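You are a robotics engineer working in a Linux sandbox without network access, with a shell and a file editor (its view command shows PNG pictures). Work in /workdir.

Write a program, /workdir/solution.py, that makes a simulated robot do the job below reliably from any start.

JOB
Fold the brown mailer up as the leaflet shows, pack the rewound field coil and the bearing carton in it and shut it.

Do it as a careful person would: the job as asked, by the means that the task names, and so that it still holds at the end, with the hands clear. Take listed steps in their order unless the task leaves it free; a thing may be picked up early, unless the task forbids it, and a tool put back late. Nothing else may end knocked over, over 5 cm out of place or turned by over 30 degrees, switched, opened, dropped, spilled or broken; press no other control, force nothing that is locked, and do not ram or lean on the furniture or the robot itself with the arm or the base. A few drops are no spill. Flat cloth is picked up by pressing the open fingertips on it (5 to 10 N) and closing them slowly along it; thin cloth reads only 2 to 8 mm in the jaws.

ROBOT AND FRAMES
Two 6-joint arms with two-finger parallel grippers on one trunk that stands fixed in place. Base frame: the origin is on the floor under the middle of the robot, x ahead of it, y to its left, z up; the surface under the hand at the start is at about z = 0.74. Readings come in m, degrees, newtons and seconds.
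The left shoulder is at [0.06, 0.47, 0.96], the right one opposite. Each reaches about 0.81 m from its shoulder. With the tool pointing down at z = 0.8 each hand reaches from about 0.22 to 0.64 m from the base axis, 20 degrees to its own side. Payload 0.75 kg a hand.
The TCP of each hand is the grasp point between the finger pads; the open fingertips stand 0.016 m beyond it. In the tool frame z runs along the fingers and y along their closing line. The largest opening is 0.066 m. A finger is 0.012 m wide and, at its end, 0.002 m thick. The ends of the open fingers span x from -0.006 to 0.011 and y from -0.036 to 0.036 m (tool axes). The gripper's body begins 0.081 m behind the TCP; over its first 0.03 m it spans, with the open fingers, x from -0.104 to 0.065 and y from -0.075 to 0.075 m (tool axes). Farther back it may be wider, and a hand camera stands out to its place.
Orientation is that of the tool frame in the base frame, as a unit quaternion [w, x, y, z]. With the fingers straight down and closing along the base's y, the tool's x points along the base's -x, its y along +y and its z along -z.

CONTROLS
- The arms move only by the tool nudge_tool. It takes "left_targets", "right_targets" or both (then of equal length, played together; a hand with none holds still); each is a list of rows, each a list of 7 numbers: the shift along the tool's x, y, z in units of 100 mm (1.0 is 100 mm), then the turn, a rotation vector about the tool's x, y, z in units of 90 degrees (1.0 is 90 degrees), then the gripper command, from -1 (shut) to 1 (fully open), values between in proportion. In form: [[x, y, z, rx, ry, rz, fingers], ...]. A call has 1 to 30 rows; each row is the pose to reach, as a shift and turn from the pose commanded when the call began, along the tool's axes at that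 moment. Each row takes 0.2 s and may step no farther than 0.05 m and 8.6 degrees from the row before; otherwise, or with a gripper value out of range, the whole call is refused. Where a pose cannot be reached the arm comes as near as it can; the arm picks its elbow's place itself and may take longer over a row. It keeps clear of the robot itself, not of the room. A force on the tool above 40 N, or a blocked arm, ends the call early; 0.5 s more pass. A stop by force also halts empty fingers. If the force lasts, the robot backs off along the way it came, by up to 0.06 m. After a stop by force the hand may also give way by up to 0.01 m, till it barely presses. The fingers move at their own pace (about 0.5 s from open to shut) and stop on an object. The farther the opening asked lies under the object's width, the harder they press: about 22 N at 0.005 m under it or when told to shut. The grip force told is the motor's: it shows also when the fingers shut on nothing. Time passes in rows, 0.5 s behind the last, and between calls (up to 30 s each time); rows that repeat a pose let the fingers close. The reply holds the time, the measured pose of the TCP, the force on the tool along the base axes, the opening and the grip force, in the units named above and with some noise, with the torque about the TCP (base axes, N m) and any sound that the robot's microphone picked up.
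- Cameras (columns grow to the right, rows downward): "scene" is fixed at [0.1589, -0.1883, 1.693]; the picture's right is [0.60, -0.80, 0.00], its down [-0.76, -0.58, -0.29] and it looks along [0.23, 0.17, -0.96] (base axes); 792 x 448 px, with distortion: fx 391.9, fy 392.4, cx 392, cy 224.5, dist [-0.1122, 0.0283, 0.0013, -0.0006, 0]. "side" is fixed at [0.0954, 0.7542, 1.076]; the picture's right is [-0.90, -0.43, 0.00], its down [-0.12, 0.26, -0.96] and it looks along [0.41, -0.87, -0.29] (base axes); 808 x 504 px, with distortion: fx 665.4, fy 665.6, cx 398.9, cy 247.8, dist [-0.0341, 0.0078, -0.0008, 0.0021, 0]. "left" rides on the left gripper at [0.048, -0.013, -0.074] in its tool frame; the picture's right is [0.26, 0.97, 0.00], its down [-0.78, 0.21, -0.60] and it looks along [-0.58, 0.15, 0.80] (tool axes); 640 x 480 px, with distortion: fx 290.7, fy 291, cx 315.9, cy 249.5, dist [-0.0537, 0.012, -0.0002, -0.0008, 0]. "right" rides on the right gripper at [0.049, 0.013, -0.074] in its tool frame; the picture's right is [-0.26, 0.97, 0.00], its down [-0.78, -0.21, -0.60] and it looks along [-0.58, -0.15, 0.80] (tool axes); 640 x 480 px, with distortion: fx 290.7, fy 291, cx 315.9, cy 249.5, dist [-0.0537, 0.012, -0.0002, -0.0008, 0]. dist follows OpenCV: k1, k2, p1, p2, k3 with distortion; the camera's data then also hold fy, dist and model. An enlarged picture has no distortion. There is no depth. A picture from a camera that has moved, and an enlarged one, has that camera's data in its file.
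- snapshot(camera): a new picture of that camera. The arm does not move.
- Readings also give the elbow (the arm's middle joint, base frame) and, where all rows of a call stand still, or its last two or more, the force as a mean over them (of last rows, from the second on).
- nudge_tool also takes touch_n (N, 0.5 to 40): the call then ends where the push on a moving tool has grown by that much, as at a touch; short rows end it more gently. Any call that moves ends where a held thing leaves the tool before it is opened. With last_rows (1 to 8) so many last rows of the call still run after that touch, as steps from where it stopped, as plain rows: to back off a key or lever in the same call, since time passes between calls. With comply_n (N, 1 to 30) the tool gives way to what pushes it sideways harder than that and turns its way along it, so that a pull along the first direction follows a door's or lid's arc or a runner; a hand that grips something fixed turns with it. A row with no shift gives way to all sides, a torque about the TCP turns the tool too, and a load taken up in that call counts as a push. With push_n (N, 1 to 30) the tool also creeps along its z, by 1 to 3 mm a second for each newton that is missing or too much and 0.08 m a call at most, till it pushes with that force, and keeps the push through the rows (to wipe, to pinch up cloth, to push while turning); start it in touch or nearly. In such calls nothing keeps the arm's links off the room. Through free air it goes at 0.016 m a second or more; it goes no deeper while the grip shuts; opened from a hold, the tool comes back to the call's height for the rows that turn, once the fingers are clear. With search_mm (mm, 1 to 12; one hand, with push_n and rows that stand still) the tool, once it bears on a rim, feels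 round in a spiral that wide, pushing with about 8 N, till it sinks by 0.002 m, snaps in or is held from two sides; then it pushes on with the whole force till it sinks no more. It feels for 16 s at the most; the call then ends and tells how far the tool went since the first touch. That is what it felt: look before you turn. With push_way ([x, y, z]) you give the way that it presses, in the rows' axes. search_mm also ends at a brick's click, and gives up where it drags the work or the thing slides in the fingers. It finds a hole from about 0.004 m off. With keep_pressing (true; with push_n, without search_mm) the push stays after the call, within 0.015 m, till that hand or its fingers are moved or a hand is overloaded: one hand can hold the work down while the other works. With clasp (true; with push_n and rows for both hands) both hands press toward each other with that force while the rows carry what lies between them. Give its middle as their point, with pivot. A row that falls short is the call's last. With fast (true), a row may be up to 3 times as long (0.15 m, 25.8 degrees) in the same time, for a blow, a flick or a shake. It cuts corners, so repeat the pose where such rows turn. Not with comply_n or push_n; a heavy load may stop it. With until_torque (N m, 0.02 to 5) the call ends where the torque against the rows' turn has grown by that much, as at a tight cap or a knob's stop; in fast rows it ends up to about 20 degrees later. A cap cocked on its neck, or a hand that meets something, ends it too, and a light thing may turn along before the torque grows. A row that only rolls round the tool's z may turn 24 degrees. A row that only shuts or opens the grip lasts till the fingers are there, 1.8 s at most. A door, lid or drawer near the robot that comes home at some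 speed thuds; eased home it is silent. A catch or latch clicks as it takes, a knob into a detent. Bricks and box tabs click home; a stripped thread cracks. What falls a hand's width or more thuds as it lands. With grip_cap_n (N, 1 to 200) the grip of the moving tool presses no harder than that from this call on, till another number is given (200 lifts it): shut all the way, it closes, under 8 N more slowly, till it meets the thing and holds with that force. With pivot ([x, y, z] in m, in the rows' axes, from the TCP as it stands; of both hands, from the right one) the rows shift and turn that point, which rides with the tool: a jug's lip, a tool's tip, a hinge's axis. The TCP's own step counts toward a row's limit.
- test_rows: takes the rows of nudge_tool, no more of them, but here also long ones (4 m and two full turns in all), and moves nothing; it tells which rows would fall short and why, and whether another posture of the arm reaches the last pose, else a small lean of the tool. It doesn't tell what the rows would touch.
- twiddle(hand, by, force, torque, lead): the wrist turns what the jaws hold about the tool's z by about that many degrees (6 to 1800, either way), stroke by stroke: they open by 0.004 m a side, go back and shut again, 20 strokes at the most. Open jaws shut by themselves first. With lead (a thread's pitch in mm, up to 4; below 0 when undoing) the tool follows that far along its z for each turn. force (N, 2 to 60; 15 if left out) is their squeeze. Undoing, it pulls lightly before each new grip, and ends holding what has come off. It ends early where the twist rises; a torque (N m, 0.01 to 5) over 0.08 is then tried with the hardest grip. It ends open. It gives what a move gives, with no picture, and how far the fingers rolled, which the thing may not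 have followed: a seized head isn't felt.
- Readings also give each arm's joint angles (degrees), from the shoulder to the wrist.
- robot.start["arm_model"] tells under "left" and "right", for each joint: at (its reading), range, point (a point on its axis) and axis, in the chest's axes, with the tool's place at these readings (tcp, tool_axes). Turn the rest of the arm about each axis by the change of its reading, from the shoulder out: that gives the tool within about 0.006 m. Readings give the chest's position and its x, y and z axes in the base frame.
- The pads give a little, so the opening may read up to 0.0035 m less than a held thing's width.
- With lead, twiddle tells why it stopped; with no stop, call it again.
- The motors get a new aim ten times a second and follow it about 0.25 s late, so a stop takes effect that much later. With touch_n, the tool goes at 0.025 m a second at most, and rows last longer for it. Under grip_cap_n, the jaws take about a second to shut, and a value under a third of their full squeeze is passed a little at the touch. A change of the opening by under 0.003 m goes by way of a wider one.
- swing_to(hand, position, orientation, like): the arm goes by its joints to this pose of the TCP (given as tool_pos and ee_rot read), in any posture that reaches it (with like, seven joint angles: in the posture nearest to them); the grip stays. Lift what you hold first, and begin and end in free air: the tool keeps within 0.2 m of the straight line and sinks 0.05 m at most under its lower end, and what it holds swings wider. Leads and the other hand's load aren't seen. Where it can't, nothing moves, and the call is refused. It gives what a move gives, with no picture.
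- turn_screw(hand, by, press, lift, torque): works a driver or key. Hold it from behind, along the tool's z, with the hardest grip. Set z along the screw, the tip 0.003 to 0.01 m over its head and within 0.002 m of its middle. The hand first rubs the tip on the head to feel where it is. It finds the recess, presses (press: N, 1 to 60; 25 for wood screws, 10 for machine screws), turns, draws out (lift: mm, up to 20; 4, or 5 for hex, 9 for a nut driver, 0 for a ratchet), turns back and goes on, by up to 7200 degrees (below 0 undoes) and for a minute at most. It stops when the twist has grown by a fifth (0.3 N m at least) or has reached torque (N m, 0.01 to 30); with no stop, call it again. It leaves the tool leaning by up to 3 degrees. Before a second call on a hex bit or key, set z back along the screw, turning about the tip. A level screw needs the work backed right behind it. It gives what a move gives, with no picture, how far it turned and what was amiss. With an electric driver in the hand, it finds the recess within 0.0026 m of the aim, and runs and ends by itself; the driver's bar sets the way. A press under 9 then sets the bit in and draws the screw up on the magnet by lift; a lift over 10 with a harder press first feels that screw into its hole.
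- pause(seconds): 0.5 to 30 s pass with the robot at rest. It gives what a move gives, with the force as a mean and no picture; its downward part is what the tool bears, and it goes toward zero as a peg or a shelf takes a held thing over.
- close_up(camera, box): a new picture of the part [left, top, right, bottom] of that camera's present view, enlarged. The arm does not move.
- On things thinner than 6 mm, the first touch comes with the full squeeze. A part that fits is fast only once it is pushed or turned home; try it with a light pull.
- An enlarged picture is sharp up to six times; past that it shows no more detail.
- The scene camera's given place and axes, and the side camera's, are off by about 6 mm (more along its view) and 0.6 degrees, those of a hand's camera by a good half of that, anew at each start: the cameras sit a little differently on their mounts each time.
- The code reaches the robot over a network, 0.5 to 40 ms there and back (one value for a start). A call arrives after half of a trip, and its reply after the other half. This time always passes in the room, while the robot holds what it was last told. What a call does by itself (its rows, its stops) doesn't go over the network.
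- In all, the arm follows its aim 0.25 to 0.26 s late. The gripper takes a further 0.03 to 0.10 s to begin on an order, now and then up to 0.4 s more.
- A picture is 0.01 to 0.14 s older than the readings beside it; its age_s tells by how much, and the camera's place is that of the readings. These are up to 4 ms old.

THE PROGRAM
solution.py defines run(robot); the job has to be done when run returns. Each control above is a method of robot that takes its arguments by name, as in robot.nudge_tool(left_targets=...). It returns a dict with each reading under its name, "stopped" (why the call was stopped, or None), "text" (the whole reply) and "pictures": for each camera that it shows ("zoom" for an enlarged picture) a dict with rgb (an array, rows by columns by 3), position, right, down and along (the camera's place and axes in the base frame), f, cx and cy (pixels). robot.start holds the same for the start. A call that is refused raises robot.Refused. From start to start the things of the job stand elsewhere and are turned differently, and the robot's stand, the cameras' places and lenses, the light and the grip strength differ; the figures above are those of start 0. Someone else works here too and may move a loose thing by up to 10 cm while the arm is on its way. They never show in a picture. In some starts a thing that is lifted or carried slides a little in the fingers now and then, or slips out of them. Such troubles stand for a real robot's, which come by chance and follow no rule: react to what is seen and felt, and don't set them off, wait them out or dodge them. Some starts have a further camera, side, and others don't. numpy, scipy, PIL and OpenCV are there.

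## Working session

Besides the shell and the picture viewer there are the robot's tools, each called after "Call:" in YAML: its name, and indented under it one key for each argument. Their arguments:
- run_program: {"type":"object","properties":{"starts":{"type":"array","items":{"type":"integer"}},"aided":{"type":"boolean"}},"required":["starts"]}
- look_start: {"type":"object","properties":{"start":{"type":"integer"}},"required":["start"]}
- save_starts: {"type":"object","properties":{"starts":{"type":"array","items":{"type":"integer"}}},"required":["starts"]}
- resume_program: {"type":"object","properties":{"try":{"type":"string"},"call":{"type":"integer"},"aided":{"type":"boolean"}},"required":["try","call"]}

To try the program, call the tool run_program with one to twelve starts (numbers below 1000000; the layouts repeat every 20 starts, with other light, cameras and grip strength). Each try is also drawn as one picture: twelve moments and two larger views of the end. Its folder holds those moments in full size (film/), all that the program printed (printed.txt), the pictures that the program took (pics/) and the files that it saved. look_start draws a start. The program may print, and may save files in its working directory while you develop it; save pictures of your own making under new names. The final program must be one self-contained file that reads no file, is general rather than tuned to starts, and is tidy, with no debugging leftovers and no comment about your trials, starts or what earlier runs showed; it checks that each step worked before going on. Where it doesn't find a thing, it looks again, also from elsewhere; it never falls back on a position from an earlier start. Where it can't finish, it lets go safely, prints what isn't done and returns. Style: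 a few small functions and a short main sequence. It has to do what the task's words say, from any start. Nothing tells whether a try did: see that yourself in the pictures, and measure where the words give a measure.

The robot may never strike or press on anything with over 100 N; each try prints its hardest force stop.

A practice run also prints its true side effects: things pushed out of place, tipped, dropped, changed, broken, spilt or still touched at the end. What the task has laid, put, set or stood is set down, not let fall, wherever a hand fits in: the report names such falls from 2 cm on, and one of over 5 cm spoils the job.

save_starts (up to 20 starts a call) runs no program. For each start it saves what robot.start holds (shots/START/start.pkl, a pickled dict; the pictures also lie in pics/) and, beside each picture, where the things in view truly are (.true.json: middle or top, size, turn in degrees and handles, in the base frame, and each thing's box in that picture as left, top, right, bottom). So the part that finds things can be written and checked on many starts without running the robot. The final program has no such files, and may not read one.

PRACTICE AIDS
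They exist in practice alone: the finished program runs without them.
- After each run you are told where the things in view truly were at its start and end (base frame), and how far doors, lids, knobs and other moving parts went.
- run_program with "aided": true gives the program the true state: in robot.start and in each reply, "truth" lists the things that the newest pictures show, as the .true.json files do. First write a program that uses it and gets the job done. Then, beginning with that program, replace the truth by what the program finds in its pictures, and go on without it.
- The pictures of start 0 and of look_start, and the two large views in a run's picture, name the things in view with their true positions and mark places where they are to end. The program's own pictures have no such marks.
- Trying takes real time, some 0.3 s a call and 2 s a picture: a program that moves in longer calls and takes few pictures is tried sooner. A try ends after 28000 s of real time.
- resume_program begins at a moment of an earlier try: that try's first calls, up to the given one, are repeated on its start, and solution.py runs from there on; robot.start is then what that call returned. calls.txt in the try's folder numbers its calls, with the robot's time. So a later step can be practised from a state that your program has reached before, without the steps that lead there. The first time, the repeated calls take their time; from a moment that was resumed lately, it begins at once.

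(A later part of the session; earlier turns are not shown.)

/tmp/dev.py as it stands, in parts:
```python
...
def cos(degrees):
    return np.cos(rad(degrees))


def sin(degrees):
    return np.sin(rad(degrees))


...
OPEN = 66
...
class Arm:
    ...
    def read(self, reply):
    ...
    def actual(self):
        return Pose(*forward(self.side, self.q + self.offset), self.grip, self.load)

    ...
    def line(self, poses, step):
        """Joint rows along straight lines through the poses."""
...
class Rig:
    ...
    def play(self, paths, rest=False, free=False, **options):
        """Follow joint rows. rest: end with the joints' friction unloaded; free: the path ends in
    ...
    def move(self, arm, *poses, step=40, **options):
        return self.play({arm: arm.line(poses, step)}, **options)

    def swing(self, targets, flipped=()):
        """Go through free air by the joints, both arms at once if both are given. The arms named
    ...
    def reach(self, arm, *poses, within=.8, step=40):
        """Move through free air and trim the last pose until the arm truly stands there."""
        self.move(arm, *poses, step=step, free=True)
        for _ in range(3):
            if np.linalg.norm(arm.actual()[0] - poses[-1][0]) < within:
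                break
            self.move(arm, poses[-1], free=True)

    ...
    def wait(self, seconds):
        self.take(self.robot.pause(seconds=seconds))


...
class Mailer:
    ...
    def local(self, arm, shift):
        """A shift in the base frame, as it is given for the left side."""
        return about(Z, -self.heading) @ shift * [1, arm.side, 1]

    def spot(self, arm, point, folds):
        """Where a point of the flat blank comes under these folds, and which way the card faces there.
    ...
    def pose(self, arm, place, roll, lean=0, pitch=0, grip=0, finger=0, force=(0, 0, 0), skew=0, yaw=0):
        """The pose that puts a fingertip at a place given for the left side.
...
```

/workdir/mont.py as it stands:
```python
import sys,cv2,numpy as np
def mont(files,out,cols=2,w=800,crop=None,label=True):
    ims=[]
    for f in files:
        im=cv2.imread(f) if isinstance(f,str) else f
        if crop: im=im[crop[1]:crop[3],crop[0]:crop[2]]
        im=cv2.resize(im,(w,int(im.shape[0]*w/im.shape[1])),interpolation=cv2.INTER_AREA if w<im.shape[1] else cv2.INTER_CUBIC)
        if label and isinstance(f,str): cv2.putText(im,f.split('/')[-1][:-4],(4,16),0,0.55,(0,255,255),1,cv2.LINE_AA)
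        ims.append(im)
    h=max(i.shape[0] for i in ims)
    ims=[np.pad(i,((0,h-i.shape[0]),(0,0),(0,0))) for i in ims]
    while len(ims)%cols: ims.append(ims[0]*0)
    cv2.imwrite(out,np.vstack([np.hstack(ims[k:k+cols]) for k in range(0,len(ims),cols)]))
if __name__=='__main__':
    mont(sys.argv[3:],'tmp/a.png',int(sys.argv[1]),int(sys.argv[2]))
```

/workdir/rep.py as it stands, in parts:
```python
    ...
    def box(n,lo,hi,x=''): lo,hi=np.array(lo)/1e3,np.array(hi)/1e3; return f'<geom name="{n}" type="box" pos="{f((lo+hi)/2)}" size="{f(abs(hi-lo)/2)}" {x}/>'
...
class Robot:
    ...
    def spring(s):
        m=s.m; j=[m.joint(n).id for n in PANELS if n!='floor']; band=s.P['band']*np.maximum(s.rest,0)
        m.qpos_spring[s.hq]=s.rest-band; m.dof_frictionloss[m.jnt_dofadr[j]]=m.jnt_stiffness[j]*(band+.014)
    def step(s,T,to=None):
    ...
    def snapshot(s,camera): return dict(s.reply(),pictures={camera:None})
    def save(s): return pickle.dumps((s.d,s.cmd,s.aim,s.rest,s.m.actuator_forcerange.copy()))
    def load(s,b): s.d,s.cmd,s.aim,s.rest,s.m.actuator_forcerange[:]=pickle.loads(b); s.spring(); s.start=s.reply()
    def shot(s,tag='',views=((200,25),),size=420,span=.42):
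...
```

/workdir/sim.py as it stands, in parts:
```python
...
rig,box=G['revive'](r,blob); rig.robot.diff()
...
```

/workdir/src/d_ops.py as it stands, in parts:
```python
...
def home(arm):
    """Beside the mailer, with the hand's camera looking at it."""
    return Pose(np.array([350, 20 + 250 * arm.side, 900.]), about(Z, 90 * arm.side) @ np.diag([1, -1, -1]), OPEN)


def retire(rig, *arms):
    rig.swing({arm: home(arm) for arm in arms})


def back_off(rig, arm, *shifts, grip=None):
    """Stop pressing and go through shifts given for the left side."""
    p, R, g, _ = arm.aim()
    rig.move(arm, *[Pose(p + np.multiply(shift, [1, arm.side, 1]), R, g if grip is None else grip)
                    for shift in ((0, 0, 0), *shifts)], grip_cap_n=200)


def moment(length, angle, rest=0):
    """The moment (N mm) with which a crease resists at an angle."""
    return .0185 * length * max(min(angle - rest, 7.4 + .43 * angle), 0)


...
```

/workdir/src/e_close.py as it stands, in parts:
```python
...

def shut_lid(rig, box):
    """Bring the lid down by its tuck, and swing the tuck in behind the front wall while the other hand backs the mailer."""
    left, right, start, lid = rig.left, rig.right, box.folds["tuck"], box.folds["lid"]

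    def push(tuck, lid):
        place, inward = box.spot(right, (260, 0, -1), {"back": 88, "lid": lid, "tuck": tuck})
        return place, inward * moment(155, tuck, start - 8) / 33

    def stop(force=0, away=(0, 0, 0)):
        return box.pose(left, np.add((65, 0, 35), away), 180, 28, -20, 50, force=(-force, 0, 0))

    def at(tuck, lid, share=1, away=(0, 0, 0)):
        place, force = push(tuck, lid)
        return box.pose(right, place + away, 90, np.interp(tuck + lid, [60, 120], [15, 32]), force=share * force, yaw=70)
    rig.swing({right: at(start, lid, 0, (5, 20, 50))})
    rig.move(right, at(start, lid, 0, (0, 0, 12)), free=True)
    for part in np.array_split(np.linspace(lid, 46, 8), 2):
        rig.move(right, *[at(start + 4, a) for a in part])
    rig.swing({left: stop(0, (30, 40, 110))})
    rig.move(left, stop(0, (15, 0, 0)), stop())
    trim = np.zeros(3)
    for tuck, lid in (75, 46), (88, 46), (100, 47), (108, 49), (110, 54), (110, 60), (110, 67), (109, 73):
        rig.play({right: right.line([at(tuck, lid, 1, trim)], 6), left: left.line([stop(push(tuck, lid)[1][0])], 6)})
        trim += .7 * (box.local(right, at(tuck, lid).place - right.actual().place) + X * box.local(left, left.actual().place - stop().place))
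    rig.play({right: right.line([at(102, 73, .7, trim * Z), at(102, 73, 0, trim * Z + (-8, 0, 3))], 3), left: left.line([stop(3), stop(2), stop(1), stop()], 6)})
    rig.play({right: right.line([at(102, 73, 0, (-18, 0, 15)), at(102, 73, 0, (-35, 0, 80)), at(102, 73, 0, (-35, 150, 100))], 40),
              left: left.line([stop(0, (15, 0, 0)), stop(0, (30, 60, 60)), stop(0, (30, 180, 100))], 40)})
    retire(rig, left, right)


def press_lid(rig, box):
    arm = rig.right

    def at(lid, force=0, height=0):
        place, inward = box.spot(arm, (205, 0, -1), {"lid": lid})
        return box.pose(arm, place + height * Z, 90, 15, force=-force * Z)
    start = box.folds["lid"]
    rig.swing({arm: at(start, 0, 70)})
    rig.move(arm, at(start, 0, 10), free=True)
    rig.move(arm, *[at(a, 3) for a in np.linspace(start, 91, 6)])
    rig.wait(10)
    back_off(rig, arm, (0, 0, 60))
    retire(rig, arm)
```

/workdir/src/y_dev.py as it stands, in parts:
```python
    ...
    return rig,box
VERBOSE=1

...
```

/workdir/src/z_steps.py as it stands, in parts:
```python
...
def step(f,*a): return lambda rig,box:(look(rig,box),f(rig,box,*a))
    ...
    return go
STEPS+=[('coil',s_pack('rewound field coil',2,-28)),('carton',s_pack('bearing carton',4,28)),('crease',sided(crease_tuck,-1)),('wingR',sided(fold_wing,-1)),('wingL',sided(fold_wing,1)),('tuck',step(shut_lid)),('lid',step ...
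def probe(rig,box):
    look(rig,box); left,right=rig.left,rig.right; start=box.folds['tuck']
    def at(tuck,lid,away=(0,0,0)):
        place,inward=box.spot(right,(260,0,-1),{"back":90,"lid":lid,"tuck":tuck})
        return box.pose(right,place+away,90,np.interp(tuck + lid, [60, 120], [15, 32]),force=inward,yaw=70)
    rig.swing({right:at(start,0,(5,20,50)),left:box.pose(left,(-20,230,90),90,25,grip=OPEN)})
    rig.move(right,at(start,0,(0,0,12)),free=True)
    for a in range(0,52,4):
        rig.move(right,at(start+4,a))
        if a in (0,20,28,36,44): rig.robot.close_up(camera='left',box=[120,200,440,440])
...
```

Call:
resume_program:
  try: "040_start0"
  call: 350
  aided: true

```text
start 0: the program ran to its end; ended at 664 s after 22 calls; force stops 0; side effects: none; picture: runs/042_start0/film.png
truly, at the start (base frame, m): brown mailer middle [0.349, 0.038, 0.741], turned -70.0 degrees; rewound field coil middle [0.471, -0.202, 0.748], turned -18.0 degrees; brown mailer inside top [0.353, 0.039, 0.743], turned -70.0 degrees; bearing carton middle [0.356, -0.248, 0.748], turned -115.0 degrees; brown mailer right inner wall middle [0.417, -0.144, 0.741], turned to 0.0 degrees (shut 90.0, open 0.0); brown mailer right wall top middle [0.405, -0.112, 0.741], turned to 0.0 degrees (shut 90.0, open 0.0); brown mailer right front ear middle [0.308, -0.1, 0.741], turned to -0.0 degrees (shut 90.0, open 0.0); brown mailer right outer wall middle [0.393, -0.08, 0.741], turned to -0.0 degrees (shut 90.0, open 0.0); brown mailer left outer wall middle [0.306, 0.155, 0.741], turned to -0.0 degrees (shut 90.0, open 0.0); brown mailer left back ear middle [0.391, 0.176, 0.741], turned to 0.0 degrees (shut 90.0, open 0.0); brown mailer left wall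 top middle [0.294, 0.188, 0.741], turned to 0.0 degrees (shut 90.0, open 0.0); brown mailer back wall middle [0.432, 0.068, 0.741], turned to -0.0 degrees (shut 90.0, open 0.0); brown mailer left front ear middle [0.228, 0.115, 0.741], turned to -0.0 degrees (shut 90.0, open 0.0); brown mailer front wall middle [0.267, 0.007, 0.741], turned to 0.0 degrees (shut 90.0, open 0.0); brown mailer left inner wall middle [0.282, 0.22, 0.741], turned to 0.0 degrees (shut 90.0, open 0.0); brown mailer right back ear middle [0.47, -0.04, 0.741], turned to 0.0 degrees (shut 90.0, open 0.0)
truly, at the end (base frame, m): brown mailer middle [0.351, 0.04, 0.741], turned -88.0 degrees; rewound field coil middle [0.359, 0.074, 0.751], turned 0.0 degrees; brown mailer inside top [0.355, 0.04, 0.743], turned -88.0 degrees; bearing carton middle [0.36, 0.012, 0.751], turned 2.0 degrees; brown mailer tuck flap middle [0.381, 0.041, 0.929], turned to 58.1 degrees (shut 90.0, open 0.0); brown mailer front wall middle [0.292, 0.037, 0.773], turned to 85.5 degrees (shut 90.0, open 0.0); red link plug middle [0.31, 0.349, 0.762], turned -90.0 degrees; brown mailer lid middle [0.406, 0.042, 0.859], turned to -0.7 degrees (shut 90.0, open 0.0); brown mailer right lid wing middle [0.385, -0.04, 0.86], turned to 93.3 degrees (shut 90.0, open 0.0); yellow pilot lamp middle [0.37, 0.351, 0.763], turned -90.0 degrees; brown mailer left lid wing middle [0.379, 0.122, 0.86], turned to 91.1 degrees (shut 90.0, open 0.0); brown mailer right wall top middle [0.354, -0.05, 0.805], turned to 89.0 degrees (shut 90.0, open 0.0); brown mailer left wall top middle [0.347, 0.13, 0.805], turned to 82.9 degrees (shut 90.0, open 0.0); brown mailer right front ear middle [0.321, -0.052, 0.774], turned to 89.5 degrees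 (shut 90.0, open 0.0); brown mailer left front ear middle [0.314, 0.128, 0.774], turned to 89.5 degrees (shut 90.0, open 0.0); blue link plug middle [0.31, 0.395, 0.762], turned -90.0 degrees
truly, parts that move: brown mailer right inner wall turns from 90 (shut) to 0 (open) degrees: 0 at the start, 0 to 0 on the way, 0 at the end; brown mailer right wall top turns from 90 (shut) to 0 (open) degrees: 0 at the start, 0 to 89 on the way, 89 at the end; brown mailer right front ear turns from 90 (shut) to 0 (open) degrees: -0 at the start, -0 to 89.5 on the way, 89.5 at the end; brown mailer right outer wall turns from 90 (shut) to 0 (open) degrees: -0 at the start, -0 to -0 on the way, -0 at the end; brown mailer left outer wall turns from 90 (shut) to 0 (open) degrees: -0 at the start, -0 to 89.6 on the way, 89.6 at the end; brown mailer left back ear turns from 90 (shut) to 0 (open) degrees: 0 at the start, 0 to 89.5 on the way, 89.5 at the end; brown mailer left wall top turns from 90 (shut) to 0 (open) degrees: 0 at the start, 0 to 82.9 on the way, 82.9 at the end; brown mailer back wall turns from 90 (shut) to 0 (open) degrees: -0 at the start, -0 to -0 on the way, -0 at the end
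inferred {'front': 86, 'back': 88, 'right outer': 90}
353 t652 L11 tip(-22,230,89.6) e(-1.5,-0.2,-0.4) op65.8 R11 tip(28,-17,239.1) e(-7.7,2.5,-3.6) op0.1 | L=-1 T=57 at=(351,40,0,h2,t0)
354 t653 R3 tip(27,4,203.9) e(-4.3,4.1,-0.7) op0.1 | L=0 T=58
355 t654 R1 tip(25,2,187.7) e(-5.3,1.6,-3.1) op0.1 | L=1 T=75
357 t655 R1 tip(18,1,185.1) e(-3.0,0.7,-3.6) op0.1 | L=4
358 t656 R1 tip(11,-0,182.3) e(-1.5,-0.1,-3.7) op0.1 | L=8 T=76
359 t656 R1 tip(5,-1,179.6) e(0.8,-0.5,-3.0) op0.1 | L=10
360 t657 R1 tip(-2,-1,175.7) e(1.7,-0.9,-3.0) op0.1 | L=12 T=78
361 t658 R1 tip(-8,-1,171.8) e(3.2,-1.3,-2.4) op0.1 | L=13 T=81
363 t659 R1 tip(-17,-1,167.2) e(2.0,-1.1,-2.0) op0.1 | F=86 L=12 T=86
364 t660 R1 tip(-25,-1,160.6) e(1.6,-1.1,-3.1) op0.1 | L=11 T=91
366 t660 R1 tip(-34,-1,151.6) e(-1.3,-1.0,-6.1) op0.1 | L=-1 T=58
367 t661 R1 tip(-40,-2,144.9) e(-1.0,-1.3,-6.3) op0.1 | rfe=90
369 t662 R1 tip(-45,-2,137.3) e(0.5,-2.2,-7.0) op0.1 | 
370 t663 R1 tip(-49,-3,131.8) e(1.6,-2.5,-5.2) op0.1 | 
372 t664 R1 tip(-54,-2,126.0) e(1.2,-1.8,-3.4) op0.1 | 
== probe 372 F=86 L=-1 T=58 lfe=90 lw=91 lt=83 rfe=90 rw=93 rt=89 at=(351,40,0,h2,t0)
```

```bash
cd /workdir
grep -l "== front2" runs/*/printed.txt; grep -B16 "== front2" runs/029_start0/printed.txt | cut -c1-110; grep -B34 "== back2" runs/029_start0/printed.txt | cut -c1-110 | grep -v "L[0-9]* tip"
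```

```text
runs/025_start0/printed.txt
runs/026_start0/printed.txt
runs/028_start0/printed.txt
runs/029_start0/printed.txt
== front2 56 lfe=-14 rfe=-14 at=(351,40,1,h3,t0)
66 t110 R5 tip(140,-53,34.4) e(-1.7,0.5,-1.6) op65.9 | F=89 lw=2 at=(356,46,49,h4,t13)
72 t123 R20 tip(12,-73,76.8) e(-0.3,-2.6,-3.7) op47.7 | F=82 B=108 L=0 lo=0 rw=2 at=(353,43,0,h5,t0)
73 t128 | 
74 t132 R17 tip(97,-171,87.8) e(1.0,-1.2,-5.0) op46.6 | B=56 L=1
== back 77 lfe=-14 lw=1 lt=1 li=1 at=(353,43,0,h5,t0)
83 t156 R30 tip(99,-175,116.0) e(9.8,7.9,3.3) op45.6 | 
84 t157 R2 tip(88,-183,112.1) e(-0.2,0.0,-0.8) op45.6 | 
85 t159 R6 tip(86,-72,63.1) e(-0.2,1.6,-0.9) op45.6 | 
86 t161 R6 tip(49,-76,65.3) e(-2.3,-1.7,-5.0) op46.1 | B=76
87 t162 R5 tip(16,-78,57.6) e(-7.7,-0.8,-4.5) op46.1 | B=97 lo=1 lt=-1 li=1 at=(343,41,2,h2,t1)
88 t164 R5 tip(-9,-83,38.4) e(-11.1,-1.6,-5.7) op46.0 | B=120 lo=0 at=(335,40,1,h0,t0)
89 t165 R5 tip(-14,-87,22.9) e(-4.0,-2.2,2.4) op45.6 | B=138 lbe=-3 rbe=-10 at=(335,40,0,h0,t0)
90 t178 | B=139 lbe=-6 rbe=-11 at=(335,40,1,h0,t0)
91 t182 R17 tip(50,-177,83.0) e(1.2,-1.8,-2.0) op45.3 | lbe=-1 rbe=-1
== back2 95 lfe=-14 lbe=-1 lw=1 rw=2 at=(335,40,1,h0,t0)
```

```bash
cd /workdir; for r in 026 028; do grep -B18 "== front2" runs/${r}_start0/printed.txt | cut -c1-110; done; grep -n "moment\|def fold_front" runs/028_start0/solution.py | head; sed -n '/^def moment/,/^$/p' runs/028_start0/solution.py runs/026_start0/solution.py; head -30 runs/030_start0/printed.txt | cut -c1-120
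```

```text
38 t53 R4 tip(33,-10,14.3) e(1.3,-0.2,1.8) op0.3 | 
STOP 39 stopped in row 5 (right hand): the force on the tool passed its limit at 40 N (the readings are from a
39 t54 R5 tip(32,-12,6.2) e(0.1,-2.0,1.1) op0.3 | at=(354,36,0,h3,t0)
40 t56 L7 tip(-94,48,61.7) e(-1.8,-2.0,-3.6) op66.1 | 
41 t58 L6 tip(-95,32,3.5) e(-1.9,2.1,-1.8) op66.1 | at=(354,36,1,h3,t0)
42 t59 L2 tip(-94,30,4.1) e(-1.4,0.4,-1.2) op66.1 | 
43 t60 L2 tip(-93,30,4.3) e(-0.6,0.1,-0.9) op66.1 | 
44 t61 L4 tip(-55,38,21.5) e(25.5,7.8,0.5) op66.1 | at=(356,36,1,h2,t0)
45 t63 L4 tip(-31,41,40.1) e(35.6,11.3,1.2) op66.1 | 
46 t64 L4 tip(-5,51,50.5) e(44.2,20.4,-0.8) op66.1 | 
47 t66 L4 tip(22,56,56.3) e(49.2,25.9,-0.6) op66.1 | 
48 t67 L4 tip(47,69,48.8) e(55.4,38.3,-6.3) op66.1 | at=(356,36,0,h2,t0)
49 t68 L4 tip(59,72,33.6) e(50.0,41.1,-13.4) op66.1 | 
50 t70 L4 tip(59,71,12.9) e(37.3,40.1,-20.7) op66.1 | 
51 t82 | 
52 t85 L10 tip(-41,48,91.7) e(1.2,-2.0,-4.1) op66.1 | 
53 t86 R4 tip(30,-41,100.3) e(-1.1,1.8,4.0) op0.3 | 
54 t92 L25 tip(6,230,141.0) e(-0.1,-1.7,-3.7) op66.1 R25 tip(-16,-270,148.2) e(-1.4,2.8,3.5) op65.8 | 
== front2 54 at=(356,36,0,h2,t0)
37 t53 R26 tip(33,-12,94.0) e(1.0,-2.3,-1.4) op0.0 | F=12 rt=0 at=(352,42,1,h3,t0)
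38 t55 R4 tip(34,-9,16.3) e(2.4,0.8,3.7) op0.0 | 
39 t56 R3 tip(33,-11,5.7) e(0.7,-1.2,0.3) op0.0 | at=(352,42,0,h3,t0)
40 t56 R1 tip(32,-13,5.5) e(-0.2,-2.3,0.3) op0.0 | at=(351,41,0,h3,t0)
41 t58 L7 tip(-91,49,64.8) e(2.0,-0.6,-0.4) op65.8 | lt=0
42 t60 L6 tip(-92,32,5.8) e(0.8,1.9,0.5) op65.8 | 
43 t61 L2 tip(-91,29,5.7) e(1.3,-0.6,0.4) op65.8 | 
44 t62 L4 tip(-82,32,17.6) e(-1.8,1.9,-3.4) op65.8 | F=22
45 t64 L4 tip(-74,31,33.9) e(-5.5,0.8,-5.1) op65.8 | F=38 at=(351,41,1,h3,t0)
46 t65 L4 tip(-53,30,51.0) e(-2.9,-0.3,-0.7) op65.8 | F=63 at=(351,41,0,h3,t0)
47 t66 L4 tip(-28,30,57.1) e(0.9,-0.1,-0.1) op65.8 | F=88 at=(351,41,1,h3,t0)
48 t68 L4 tip(-8,32,54.7) e(0.8,1.8,-0.9) op65.8 | F=110 at=(351,41,0,h3,t0)
49 t69 L4 tip(11,35,45.2) e(3.0,5.1,-2.3) op65.8 | F=134
50 t70 L4 tip(18,31,36.9) e(-3.2,0.9,2.9) op65.8 | F=145 lfe=-20 rfe=-20
51 t83 | F=147 lfe=-29 rfe=-29 at=(351,40,0,h3,t0)
52 t86 L10 tip(-42,50,93.9) e(-0.2,-0.3,-2.3) op65.8 | F=88 lfe=-14 rfe=-14
53 t87 R4 tip(30,-40,89.4) e(-0.8,-0.3,-6.0) op0.0 | at=(351,40,1,h3,t0)
54 t93 L26 tip(9,231,143.6) e(-0.6,0.4,-1.1) op65.8 R26 tip(-18,-272,143.9) e(-2.0,1.2,-0.8) op65.6 | 
== front2 55 lfe=-14 rfe=-14 at=(351,40,1,h3,t0)
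368:def moment(length, angle, rest=0):
369:    """The moment (N mm) with which a crease resists at an angle."""
418:        couple = moment(180, tilt + 3) if tilt > 0 else -press * 30
435:def fold_front(rig, box):
450:        rig.move(left, *[at(a, moment(180, a + 3, start)) for a in part])
452:    rig.move(left, *[at(a, moment(180, a, 88)) for a in np.linspace(140, 80, 8)], at(80, 0, (-6, 20, 40)))
482:        rig.move(right, *[at(a, moment(180, a)) for a in part])
485:        rig.move(right, *[at(a, moment(180, a)) for a in part])
487:    back = [at(a, moment(180, a, 88)) for a in np.linspace(144, 84, 13)]
def moment(length, angle, rest=0):
    """The moment (N mm) with which a crease resists at an angle."""
    return .0185 * length * max(min(angle - rest, 7.4 + .43 * angle), 0)

def moment(length, angle, rest=0):
    """The moment (N mm) with which a crease resists at an angle."""
    return .077 * length * max(min(angle - rest, 7.4 + .43 * angle), 0)

inferred {'front': 81, 'back': -280, 'right outer': 0}
98 t195 R14 tip(-14,-24,100.4) e(0.5,0.8,1.1) op0.1 | F=83 B=81 L=1 rfe=-14 rbe=-1 rw=1 at=(338,38,1,h1,t0)
99 t196 R4 tip(-14,-25,12.5) e(0.5,-0.5,1.2) op0.1 | 
100 t198 R3 tip(-16,-26,4.9) e(-1.1,-1.3,0.6) op0.1 | at=(338,39,0,h1,t0)
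101 t198 R1 tip(-16,-26,4.8) e(-1.2,-1.3,0.6) op0.1 | 
102 t203 L21 tip(76,171,94.9) e(-2.6,-1.6,0.3) op0.0 | 
103 t205 L4 tip(77,128,24.8) e(-0.6,-0.0,0.1) op0.0 | lbe=2
104 t206 L7 tip(36,122,30.6) e(0.4,-0.0,-1.4) op0.0 | B=91 lbe=41
105 t208 L7 tip(21,87,36.0) e(0.8,0.1,1.3) op0.0 | B=88 lbe=101
106 t210 L6 tip(40,58,33.5) e(3.6,0.9,1.4) op0.0 | B=76 lbe=145
107 t221 | B=74 lbe=146
108 t223 L9 tip(26,160,73.8) e(1.5,-1.6,-0.3) op0.0 | lbe=87
109 t224 L4 tip(-84,169,96.0) e(1.5,1.4,2.0) op0.0 | 
110 t226 L4 tip(-84,122,22.0) e(1.0,-0.9,-2.0) op0.0 | lfe=-11
111 t228 L7 tip(-42,124,30.4) e(-2.0,-1.2,-0.4) op0.0 | F=84 lfe=36
112 t230 L7 tip(-20,88,34.4) e(-0.7,-1.1,0.5) op0.0 | lfe=99
113 t232 L6 tip(-42,54,31.4) e(-6.2,-3.2,-0.1) op0.0 | F=74 lfe=157
114 t242 | lfe=158
115 t244 L9 tip(-23,159,73.7) e(0.6,-3.3,0.4) op0.0 | lfe=94
116 t246 R6 tip(-25,-134,103.7) e(-0.0,0.7,-0.6) op0.1 | 
117 t251 L21 tip(13,233,144.4) e(-1.5,0.2,-0.3) op65.9 R21 tip(16,-272,144.2) e(0.2,0.3,-0.5) op65.9 | 
== earsL 117 lbe=87 lw=1 rw=1 at=(338,39,0,h1,t0)
inferred {'front': 81, 'back': -286, 'right outer': 0}
120 t254 L14 tip(-14,26,100.5) e(0.8,1.2,1.1) op0.0 | 
121 t256 L4 tip(-13,25,11.8) e(1.7,-0.2,0.5) op0.0 | 
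122 t257 L3 tip(-15,26,4.8) e(0.5,1.4,0.5) op0.0 | 
123 t258 L1 tip(-14,27,4.7) e(0.7,1.6,0.4) op0.0 | 
124 t262 R21 tip(81,-173,93.2) e(-0.1,-0.6,1.2) op0.0 | 
125 t264 R4 tip(79,-127,23.3) e(-0.9,0.5,0.9) op0.0 | rbe=2
126 t266 R7 tip(39,-123,31.9) e(0.0,-1.0,-2.2) op0.0 | B=87 rbe=38
```

```bash
cd /workdir; python3 - <<'E'
s=open('src/d_ops.py').read()
s=s.replace("return .0185 * length * max(min(angle - rest, 7.4 + .43 * angle), 0)","return .92 * length * np.clip((angle - rest) / (13 + .75 * max(rest, 0)), 0, 1)")
open('src/d_ops.py','w').write(s)
s=open('rep.py').read()
s=s.replace("        m.qpos_spring[s.hq]=s.rest-band;","""        if not hasattr(s,'k0'): s.k0=m.jnt_stiffness[j].copy()
        s.peak=np.maximum(getattr(s,'peak',0),np.maximum(s.d.qpos[s.hq],np.radians(13)+s.rest/.668)); m.jnt_stiffness[j]=s.k0*.92/np.maximum(np.radians(13),np.radians(7.4)+.43*s.peak)
        m.qpos_spring[s.hq]=s.rest-band;""")
s=s.replace("s.rest,s.m.actuator_forcerange.copy()))","s.rest,s.m.actuator_forcerange.copy(),s.peak))").replace("def load(s,b): s.d,s.cmd,s.aim,s.rest,s.m.actuator_forcerange[:]=pickle.loads(b);","def load(s,b): b=pickle.loads(b); s.d,s.cmd,s.aim,s.rest,s.m.actuator_forcerange[:]=b[:5]; s.peak=b[5] if len(b)>5 else 0;")
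open('rep.py','w').write(s)
s=open('src/e_close.py').read()
a=s.index('def shut_lid'); b=s.index('def press_lid')
s=s[:a]+'''def shut_lid(rig, box):
    """Bring the lid down by its tuck, and swing the tuck in behind the front wall while the other hand backs the mailer."""
    left, right, start = rig.left, rig.right, box.folds["tuck"]

    def push(tuck, lid):
        """Where the fingertip is on the tuck, and the force with which it holds both creases."""
        place, inward = box.spot(right, (255, 0, 0), {"back": 90, "lid": lid, "tuck": tuck})
        levers = place - [box.spot(right, (228.6, 0, 1.5), {"back": 90, "lid": lid})[0], (56.5, 0, 64.5)]
        force = np.linalg.solve(levers[:, ::-2] * [-1, 1] * [1, -1], [moment(155, tuck, start), moment(164, lid, box.folds["lid"])])
        return place, inward, np.array([force[0], 0, force[1]])

    def at(tuck, lid, share=1, away=(0, 0, 0)):
        place, inward, force = push(tuck, lid)
        lean = np.interp(tuck + lid, [60, 150], [10, 32])
        corner = 5 * abs(sin(tuck + lid - 90 - lean))
        return box.pose(right, place - corner * inward + away, 90, lean, force=share * force, yaw=70)

    def stop(force=0, away=(0, 0, 0)):
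        return box.pose(left, np.add((65, 0, 35), away), 180, 28, -20, 50, force=(-force, 0, 0))
    lid = box.folds["lid"]
    rig.swing({right: at(start, lid, 0, (5, 20, 50))})
    rig.reach(right, at(start, lid, 0, (2, 0, 20)), at(start, lid, 0, (2, 0, 6)), within=1.5)
    rig.move(right, at(start + 15, lid + 2), at(90, lid + 8), step=4)
    for part in np.array_split(np.linspace(lid + 14, 46, 6), 2):
        rig.move(right, *[at(92 - a / 8, a) for a in part])
    rig.swing({left: stop(0, (30, 40, 110))})
    rig.move(left, stop(0, (15, 0, 0)), stop())
    trim = np.zeros(3)
    for tuck, lid in (98, 47), (110, 50), (112, 56), (112, 62), (110, 69), (107, 75):
        rig.play({right: right.line([at(tuck, lid, 1, trim)], 5), left: left.line([stop(push(tuck, lid)[2][0])], 5)})
        trim += .7 * (box.local(right, at(tuck, lid).place - right.actual().place) + X * box.local(left, left.actual().place - stop().place))
    rig.play({right: right.line([at(97, 75, .7, trim * Z), at(97, 75, 0, trim * Z + (-8, 0, 3))], 3), left: left.line([stop(3), stop(2), stop(1), stop()], 6)})
    rig.play({right: right.line([at(97, 75, 0, (-18, 0, 15)), at(97, 75, 0, (-35, 0, 80)), at(97, 75, 0, (-35, 150, 100))], 40),
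              left: left.line([stop(0, (15, 0, 0)), stop(0, (30, 60, 60)), stop(0, (30, 180, 100))], 40)})
    retire(rig, left, right)


'''+s[b:]
s=s.replace("levers[:, ::-2] * [-1, 1] * [1, -1]","levers[:, ::-2] * [-1, 1]")
open('src/e_close.py','w').write(s)
E
time python3 sim.py crease wingL v=0 2>&1 | tail -20;  python3 sim.py tuck lid 2>&1 | tail -32
```

```text
== crease 35s q4>3 F=85 B=85 T=56 lfe=90 lbe=90 lo=90 lt=89 li=90 rfe=90 rbe=90 ro=90 rt=89 ri=90 at=(354,35,0,h-4,t0) 
    front / L-f1 10.8; front l / L-f1 6.9; front / L-f-1 10.4; front l / L-f-1 7.6; R-f-1 / tuck 13.5; R-f1 / tuck 12.0 
    near: L-rail / tuck 10@83
== wingR 40s q4>1 F=85 B=85 T=54 lfe=90 lbe=90 lo=90 lt=89 li=90 rfe=90 rbe=90 rw=95 ro=90 rt=89 ri=90 at=(358,37,0,h-2,t0) 
    front / L-f1 19.3; front l / L-f1 7.5; front / L-f-1 17.4; front l / L-f-1 7.2; R wing / R-f1 15.7; lid / R-f-1 16.4 
    near: 
== wingL 41s q4>0 F=85 B=86 L=1 T=54 lfe=90 lbe=90 lw=95 lo=90 lt=89 li=90 rfe=90 rbe=90 rw=95 ro=90 rt=89 ri=90 at=(362,32,0,h-6,t0) 
    front r / R-f-1 8.4; front / R-f1 15.4; front r / R-f1 8.5; front / R-f-1 17.0; L wing / L-f-1 13.2; L-f1 / lid 9.5 
    near: 
93 t180 R12 tip(39,-21,242.1) e(-1.1,0.5,-0.0) op-1.0 | 
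94 t181 R3 tip(38,-2,200.1) e(0.7,-0.7,1.9) op-1.0 | B=85 T=60
95 t182 R2 tip(38,-2,199.8) e(0.7,-0.6,1.6) op-1.0 | 
96 t182 R2 tip(38,-2,199.4) e(0.5,-0.5,1.2) op-1.1 | T=61
97 t183 R2 tip(38,-2,199.2) e(0.5,-0.5,1.0) op-1.1 | 
98 t186 R11 tip(15,-2,168.4) e(2.2,-2.1,-2.2) op-1.0 | B=86 L=8 T=97
99 t187 R3 tip(-13,-2,151.4) e(4.8,-1.8,-0.1) op-1.0 | B=91 L=17 T=100
100 t188 R3 tip(-41,-1,124.8) e(2.8,-0.7,0.2) op-1.0 | L=37 T=98 at=(362,33,0,h-7,t0)
101 t192 L15 tip(95,40,144.9) e(-0.2,-0.1,-0.1) op50.0 | 
102 t193 L4 tip(69,2,35.1) e(3.5,1.9,0.2) op49.9 | L=38 T=97 at=(362,34,0,h-6,t0)
103 t194 L2 tip(66,3,34.5) e(1.0,3.2,-0.4) op50.0 R2 tip(-40,-0,119.5) e(1.4,-0.1,0.1) op-1.0 | L=39 T=105 ro=89 at=(361,34,0,h-5,t0)
104 t195 L2 tip(66,3,34.4) e(0.6,3.0,-0.6) op50.1 R2 tip(-36,-1,112.2) e(4.8,-0.6,0.9) op-1.1 | L=41 T=117
105 t196 L3 tip(65,3,34.4) e(0.1,2.4,-0.5) op50.0 R3 tip(-41,-2,99.9) e(6.3,-2.1,-0.2) op-1.1 | L=49 T=119 ro=90 at=(361,33,0,h-5,t0)
106 t197 L3 tip(65,3,34.4) e(-0.1,2.4,-0.5) op50.0 R3 tip(-45,-2,89.4) e(8.5,-3.5,-0.6) op-1.1 | L=55 at=(361,33,0,h-4,t0)
107 t198 L3 tip(65,3,34.3) e(-0.2,2.5,-0.6) op50.1 R3 tip(-47,-2,77.5) e(11.7,-4.4,-0.3) op-1.0 | L=62 ro=89
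108 t199 L3 tip(65,3,34.1) e(-0.3,2.9,-0.7) op50.1 R3 tip(-49,-1,66.7) e(14.6,-5.2,0.1) op-1.0 | L=68 T=117 at=(361,34,0,h-4,t0)
109 t201 L6 tip(69,4,34.3) e(3.8,3.9,-0.7) op50.0 R6 tip(-69,0,70.3) e(-2.7,0.4,-0.0) op-1.0 | L=60 T=89 ro=90 at=(366,34,0,h-3,t0)
110 t203 L8 tip(96,182,134.7) e(1.0,2.2,-0.3) op50.0 R8 tip(-93,-150,166.6) e(-0.5,0.1,-0.7) op-1.0 | L=29 T=64 ro=89
111 t206 L14 tip(-37,238,144.7) e(0.0,0.0,-0.0) op66.0 R14 tip(15,-264,144.1) e(-0.4,0.2,-0.6) op66.0 | 
== tuck 30s q4>48 F=85 B=91 L=29 T=64 lfe=90 lbe=90 lw=95 lo=90 lt=89 li=90 rfe=90 rbe=90 rw=95 ro=89 rt=89 ri=90 at=(366,34,0,h-3,t0) 
    R-f1 / tuck 1.9; R-f-1 / tuck 5.1; back / L-f1 5.0 
    near: 
112 t209 R9 tip(14,1,209.1) e(-1.9,1.2,-1.1) op-1.0 | 
113 t210 R3 tip(16,0,149.3) e(-0.2,0.1,-1.0) op-1.0 | 
114 t212 R6 tip(-20,-4,70.7) e(9.0,-4.2,6.0) op-1.0 | F=91 L=86 T=46 ro=90 at=(365,34,0,h-3,t0)
115 t222 | T=45 li=91 ro=89 at=(365,35,0,h-3,t0)
116 t223 R4 tip(-28,-1,124.3) e(1.4,-0.7,-0.4) op-1.0 | L=51 T=53 at=(353,35,0,h-5,t0)
117 t225 R8 tip(-1,-267,144.5) e(0.1,-0.2,-0.2) op66.0 | F=89 B=90 ro=90 at=(352,34,0,h-5,t0)
== lid 19s q4>54 F=89 B=90 L=51 T=53 lfe=90 lbe=90 lw=95 lo=90 lt=89 li=91 rfe=90 rbe=90 rw=95 ro=90 rt=89 ri=90 at=(352,34,0,h-5,t0) 
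    lid / R-f1 10.4; lid / R-f-1 8.1 
    near: 
real	1m42.403s
user	1m34.477s
sys	0m0.513s
```

```bash
cd /workdir; python3 - <<'E'
s=open('src/e_close.py').read()
a=s.index('def shut_lid'); b=s.index('def press_lid')
s=s[:a]+'''def on_tuck(box, arm, radius, back, lid, tuck, force=(0, 0, 0), away=(0, 0, 0)):
    """The closed fingertips on the tuck's outer face, this far from its crease."""
    place, inward = box.spot(arm, (228.6 + radius, 0, 0), {"back": back, "lid": lid, "tuck": tuck})
    slope = back + lid + tuck - 180
    lean = np.interp(slope, [-30, 60], [10, 32])
    return box.pose(arm, place - 5 * abs(sin(slope - lean)) * inward + away, 90, lean, force=force, yaw=70)


def crease_lid(rig, box):
    """Press the lid down by the top of its tuck, so that it stays half shut."""
    arm, (back, start, tuck) = rig.right, (box.folds[part] for part in ("back", "lid", "tuck"))

    def at(lid, rest=start, away=(0, 0, 0), bent=12):
        load = moment(164, lid, rest) / (109 * sin(max(lid, 13)) + 10)
        return on_tuck(box, arm, 11, min(90, back + lid - start), lid, tuck + bent, -load * Z, away)
    rig.swing({arm: at(start, away=(5, 20, 50))})
    rig.reach(arm, at(start, away=(0, 0, 20)), at(start, away=(0, 0, 10)), within=2)
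    rig.move(arm, at(start + 1), at(start + 5), step=5)
    for part in np.array_split(np.linspace(start + 10, 85, 15), 3):
        rig.move(arm, *map(at, part))
    rig.wait(12)
    rig.move(arm, *[at(a, 48, bent=0) for a in np.linspace(80, 45, 6)], at(45, 48, (-10, 0, 50)), at(45, 48, (-10, 150, 70)))
    retire(rig, arm)


def tuck_in(rig, box):
    """Swing the tuck in behind the front wall, while the other hand backs the mailer."""
    left, right, start, rest = rig.left, rig.right, box.folds["tuck"], box.folds["lid"]

    def force(lid, tuck):
        """The force on the tuck that holds both creases."""
        levers = [27 * np.array([-cos(lid + tuck), -sin(lid + tuck)]), 109 * np.array([-cos(lid), -sin(lid)])]
        push = np.linalg.solve(np.cumsum(levers, 0), [moment(155, tuck, start), moment(164, lid, rest)])
        return np.array([push[0], 0, push[1]])

    def at(lid, tuck, share=1, away=(0, 0, 0)):
        return on_tuck(box, right, 27, min(90, box.folds["back"] + max(tuck - start, 0) / 4), lid, tuck, share * force(lid, tuck), away)

    def stop(push=0, away=(0, 0, 0)):
        return box.pose(left, np.add((65, 0, 35), away), 180, 28, -20, 50, force=(-push, 0, 0))
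    rig.swing({right: at(rest, start, 0, (0, 20, 60)), left: stop(0, (30, 40, 110))})
    rig.move(left, stop(0, (15, 0, 0)), stop())
    rig.reach(right, at(rest, start, 0, (0, 0, 20)), at(rest, start, 0, (0, 0, 8)), within=2)
    trim = np.zeros(3)
    for lid, tuck in (rest + 2, start + 14), (51, 90), (52, 103), (54, 112), (60, 113), (67, 111), (74, 108):
        rig.play({right: right.line([at(lid, tuck, 1, trim)], 5), left: left.line([stop(force(lid, tuck)[0])], 5)})
        trim += .7 * (box.local(right, at(lid, tuck).place - right.actual().place) + X * box.local(left, left.actual().place - stop().place))
    rig.play({right: right.line([at(74, 98, .7, trim * Z), at(74, 98, 0, trim * Z + (-8, 0, 3))], 3), left: left.line([stop(3), stop(2), stop(1), stop()], 6)})
    rig.play({right: right.line([at(74, 98, 0, (-18, 0, 15)), at(74, 98, 0, (-35, 0, 80)), at(74, 98, 0, (-35, 150, 100))], 40),
              left: left.line([stop(0, (15, 0, 0)), stop(0, (30, 60, 60)), stop(0, (30, 180, 100))], 40)})
    retire(rig, left, right)


'''+s[b:]
open('src/e_close.py','w').write(s)
s=open('src/z_steps.py').read()
s=s[:s.index('def probe')].replace("('tuck',step(shut_lid))","('lower',step(crease_lid)),('tuck',step(tuck_in))")
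open('src/z_steps.py','w').write(s)
E
time python3 sim.py lower lid 2>&1 | tail -42
```

```text
93 t180 R12 tip(61,-25,229.8) e(-0.9,0.4,-0.0) op-1.0 | 
94 t181 R3 tip(56,-7,190.0) e(-0.5,0.2,0.0) op-1.0 | 
95 t182 R2 tip(57,-7,190.0) e(-0.2,-0.0,0.0) op-1.0 | 
96 t182 R2 tip(57,-7,190.0) e(-0.1,-0.0,0.0) op-1.0 | 
97 t183 R2 tip(57,-7,190.0) e(-0.1,-0.1,0.0) op-1.0 | 
98 t185 R7 tip(43,-4,182.3) e(7.0,-4.2,2.0) op-1.1 | B=88 L=4 T=69
99 t187 R5 tip(-10,-2,158.1) e(2.1,-2.3,0.2) op-1.0 | B=91 L=28 T=76 at=(363,34,0,h-5,t0)
100 t188 R5 tip(-48,-0,116.7) e(-1.5,-0.2,-0.4) op-1.0 | L=57 T=63 at=(364,36,0,h-6,t0)
101 t190 R5 tip(-62,1,69.4) e(-1.6,0.6,3.1) op-1.0 | L=82 T=54 at=(365,37,0,h-6,t0)
102 t202 | T=53
103 t205 R12 tip(-41,-150,209.2) e(0.2,0.1,0.0) op-1.0 | B=89 L=48
104 t208 R13 tip(16,-264,144.7) e(-0.0,-0.1,0.0) op66.0 | 
== lower 31s q4>48 F=85 B=89 L=48 T=53 lfe=90 lbe=90 lw=95 lo=90 lt=89 li=90 rfe=90 rbe=90 rw=95 ro=90 rt=89 ri=90 at=(365,37,0,h-6,t0) 
    R-f1 / tuck 3.0; R-f-1 / tuck 3.8 
    near: 
105 t211 L15 tip(95,40,144.9) e(-0.2,-0.0,-0.1) op50.0 R15 tip(-50,-20,196.9) e(-1.0,0.5,0.1) op-1.0 | 
106 t213 L4 tip(66,1,35.1) e(0.9,0.6,0.1) op50.0 | B=91 L=47 at=(364,37,0,h-5,t0)
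107 t214 R4 tip(-48,-0,144.9) e(1.0,-0.3,0.1) op-1.0 | at=(364,38,0,h-5,t0)
108 t215 L5 tip(62,-2,35.3) e(-2.7,-1.7,0.3) op50.0 R5 tip(-51,-1,124.3) e(0.5,-1.2,0.1) op-1.0 | L=53 T=60 at=(361,37,0,h-5,t0)
109 t216 L3 tip(65,1,35.2) e(0.3,1.2,0.3) op49.9 R3 tip(-51,-0,114.4) e(-1.3,-1.2,0.2) op-1.0 | B=89 L=59 T=63 at=(364,38,0,h-4,t0)
110 t217 L2 tip(68,4,35.1) e(2.7,3.9,0.1) op50.0 R2 tip(-48,-1,107.4) e(-3.9,-2.1,-1.4) op-1.1 | B=88 L=64 T=72 ro=89 at=(367,38,0,h-2,t0)
111 t218 L2 tip(71,8,34.6) e(6.1,7.9,-0.3) op49.9 R2 tip(-44,-1,102.4) e(-5.1,-2.7,-2.0) op-1.1 | B=86 L=68 T=77 at=(371,39,0,h0,t0)
112 t219 L2 tip(73,11,33.9) e(7.9,10.7,-0.9) op50.0 R2 tip(-44,-0,92.3) e(-6.5,-2.3,-2.2) op-1.1 | B=85 L=74 T=78 at=(373,41,0,h1,t0)
113 t220 L3 tip(73,13,33.1) e(8.3,12.4,-1.7) op49.9 R3 tip(-48,1,82.7) e(-9.7,-1.0,0.4) op-1.1 | L=80 T=67 at=(373,43,0,h1,t0)
114 t221 L3 tip(74,13,33.2) e(8.9,13.0,-1.5) op49.9 R3 tip(-50,2,71.3) e(-12.5,0.6,3.7) op-1.1 | F=91 L=86 T=62 ro=90 at=(374,44,0,h1,t0)
115 t224 L10 tip(70,5,33.3) e(5.2,5.3,-1.6) op50.0 R10 tip(-64,1,71.4) e(1.7,0.6,2.3) op-1.0 | F=89 B=91 L=77 T=59 at=(371,40,0,h-1,t0)
116 t226 L8 tip(96,182,134.7) e(0.9,2.2,-0.3) op50.0 R8 tip(-92,-150,168.6) e(-0.0,0.1,0.0) op-1.0 | B=89 L=49 T=56
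117 t229 L14 tip(-41,232,144.7) e(0.0,0.0,-0.0) op66.0 R14 tip(14,-270,144.7) e(-0.0,-0.1,-0.0) op66.0 | 
== tuck 22s q4>49 F=89 B=89 L=49 T=56 lfe=90 lbe=90 lw=95 lo=90 lt=89 li=90 rfe=90 rbe=90 rw=95 ro=90 rt=89 ri=90 at=(371,40,0,h-1,t0) 
    back / L-f1 7.5; R-f-1 / tuck 9.2; R-f1 / tuck 6.1 
    near: 
118 t231 R8 tip(-5,1,193.8) e(-1.4,0.8,0.1) op-1.0 | 
119 t232 R3 tip(-4,-0,133.5) e(0.0,-0.1,-0.2) op-1.0 | 
120 t234 R6 tip(-24,-2,70.9) e(3.7,-2.3,3.8) op-1.0 | F=91 B=91 L=86 T=45
121 t244 | T=44 li=91 ro=89
122 t246 R4 tip(-26,-1,126.9) e(1.8,-1.0,-0.2) op-1.0 | L=52 T=45 at=(364,39,0,h-2,t0)
123 t248 R8 tip(-15,-273,144.7) e(0.2,-0.4,-0.0) op66.0 | F=89 B=90 ro=90 at=(363,39,0,h-2,t0)
== lid 18s q4>56 F=89 B=90 L=52 T=45 lfe=90 lbe=90 lw=95 lo=90 lt=89 li=91 rfe=90 rbe=90 rw=95 ro=90 rt=89 ri=90 at=(363,39,0,h-2,t0) 
    lid / R-f1 6.1; lid / R-f-1 4.2 
    near: 
real	1m11.323s
user	1m6.566s
sys	0m0.470s
```

```bash
cd /workdir; cp src/e_close.py tmp/e_close_v1.bak; python3 - <<'E'
s=open('src/e_close.py').read()
a=s.index('def on_tuck')
s=s[:a]+'''def shut_lid(rig, box):
    """Take the corner of lid and tuck between the fingertips, swing the tuck in behind the front wall, and press the lid home."""
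    arm, (back, lid0, tuck0) = rig.right, (box.folds[part] for part in ("back", "lid", "tuck"))
    span = 38

    def at(part, radius, lid, tuck, pitch, grip=span, load=1, away=(0, 0, 0)):
        folds = {"back": min(back + (lid - lid0) / 2, 90), "lid": lid} | ({"tuck": tuck} if part == "tuck" else {})
        place, _ = box.spot(arm, (228.6 + (radius if part == "tuck" else -radius), 0, 0), folds)
        force = -Z * load * moment(164, lid, lid0) / max(56.5 - place[0], 40)
        return box.pose(arm, place + away, 90, OPT.get('lean',8), pitch, grip, -1 if part == "tuck" else 1, force)

    def astride(lid, tuck, pitch):
        return at("tuck", (span - 2) * cos(pitch - lid) / sin(tuck), lid, tuck, pitch)
    rig.swing({arm: at("tuck", 29, lid0, tuck0, -15, away=(0, 120, 50))})
    rig.reach(arm, *[at("tuck", 29, lid0, tuck0, -15, away=(0, 0, height)) for height in (30, 8)], within=2)
    rig.move(arm, at("tuck", 29, lid0 + 2, tuck0 + 10, -15), at("tuck", 30, lid0 + 6, 85, -16), step=6)
    for stage in (12, 92, -16), (22, 94, -11), (35, 97, -2), (47, 104, 6), (52, 114, 8), (62, 114, 17), (73, 111, 26):
        rig.move(arm, astride(*stage), step=8)
    rig.move(arm, at("lid", 35, 75, 0, 22, 50), at("lid", 35, 77, 0, 10, OPEN), step=3)
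    rig.move(arm, at("lid", 35, 93, 0, 5, OPEN, 2), step=5)
    rig.wait(15)
    back_off(rig, arm, (0, 0, 80))
    retire(rig, arm)
'''
open('src/e_close.py','w').write(s)
s=open('src/z_steps.py').read()
s=s.replace("('lower',step(crease_lid)),('tuck',step(tuck_in)),('lid',step(press_lid))","('lid',step(shut_lid))")
open('src/z_steps.py','w').write(s)
s=open('src/y_dev.py').read()
s=s.replace("VERBOSE=1","VERBOSE=1; OPT={}")
open('src/y_dev.py','w').write(s)
E
time python3 sim.py lid lid film=2 "views=((270,5),)" 2>&1 | tail -42
```

```text
93 t178 R6 tip(65,-120,237.9) e(0.1,-0.2,0.1) op38.0 | 
94 t180 R6 tip(42,-35,189.3) e(1.5,-1.2,5.6) op38.0 | B=85 L=0 T=63 at=(362,32,2,h-6,t1)
95 t181 R3 tip(42,-35,189.4) e(1.5,-1.2,5.7) op38.0 | lo=89
96 t182 R3 tip(42,-35,189.3) e(1.5,-1.2,5.6) op38.0 | at=(362,32,1,h-6,t1)
97 t183 R3 tip(42,-35,189.3) e(1.5,-1.2,5.6) op38.0 | 
98 t186 R11 tip(69,-39,178.8) e(43.5,-21.8,15.4) op38.9 | L=9 T=79 at=(366,31,17,h-10,t17)
99 t187 R3 tip(28,-15,155.2) e(12.5,-5.3,-1.7) op38.7 | L=74 T=44 at=(376,51,44,h-8,t50)
100 t188 R2 tip(18,-8,145.1) e(11.4,-7.4,-4.9) op38.5 | L=83 T=43 at=(379,57,46,h-8,t54)
101 t189 R3 tip(-0,-6,135.4) e(9.1,-5.4,0.5) op38.5 | L=88 at=(375,59,43,h-7,t49)
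102 t190 R3 tip(-10,-3,128.0) e(8.0,-2.8,10.8) op38.6 | F=88 T=48 at=(371,63,39,h-6,t44)
103 t191 R2 tip(-23,3,119.8) e(-5.3,3.6,12.5) op38.6 | F=91 B=84 L=90 T=41 lo=90 at=(372,70,35,h-5,t38)
104 t192 R3 tip(-37,4,89.6) e(-11.4,3.9,-4.0) op38.5 | L=80 T=20 lo=89 at=(408,67,0,h-5,t0)
105 t193 R3 tip(-37,3,74.0) e(-7.0,2.5,-4.4) op38.3 | L=85 T=24 at=(408,66,0,h-5,t0)
106 t195 R6 tip(-51,-1,69.6) e(-2.9,-1.1,-7.2) op66.0 | L=84 T=44 li=91 at=(412,65,0,h-3,t0)
107 t196 R4 tip(-58,-2,49.5) e(-6.8,-2.0,-9.7) op66.0 | F=89 B=91 L=85 T=49 lo=90 at=(417,65,0,h-3,t0)
108 t211 | 
109 t212 R3 tip(-52,-0,134.6) e(-1.2,-0.3,-4.6) op66.0 | B=90 L=52 T=42 at=(419,67,0,h-3,t0)
110 t215 R8 tip(15,-264,142.2) e(-0.7,-0.3,-2.5) op66.0 | 
== lid 38s q4>53 F=89 B=90 L=52 T=42 lfe=90 lbe=90 lw=95 lo=90 lt=89 li=91 rfe=90 rbe=90 rw=95 ro=90 rt=89 ri=90 at=(419,67,0,h-3,t0) 
    R-f-1 / tuck 22.3; R-f1 / tuck 7.8 
    near: 
real	0m41.225s
user	0m38.843s
sys	0m0.496s
```

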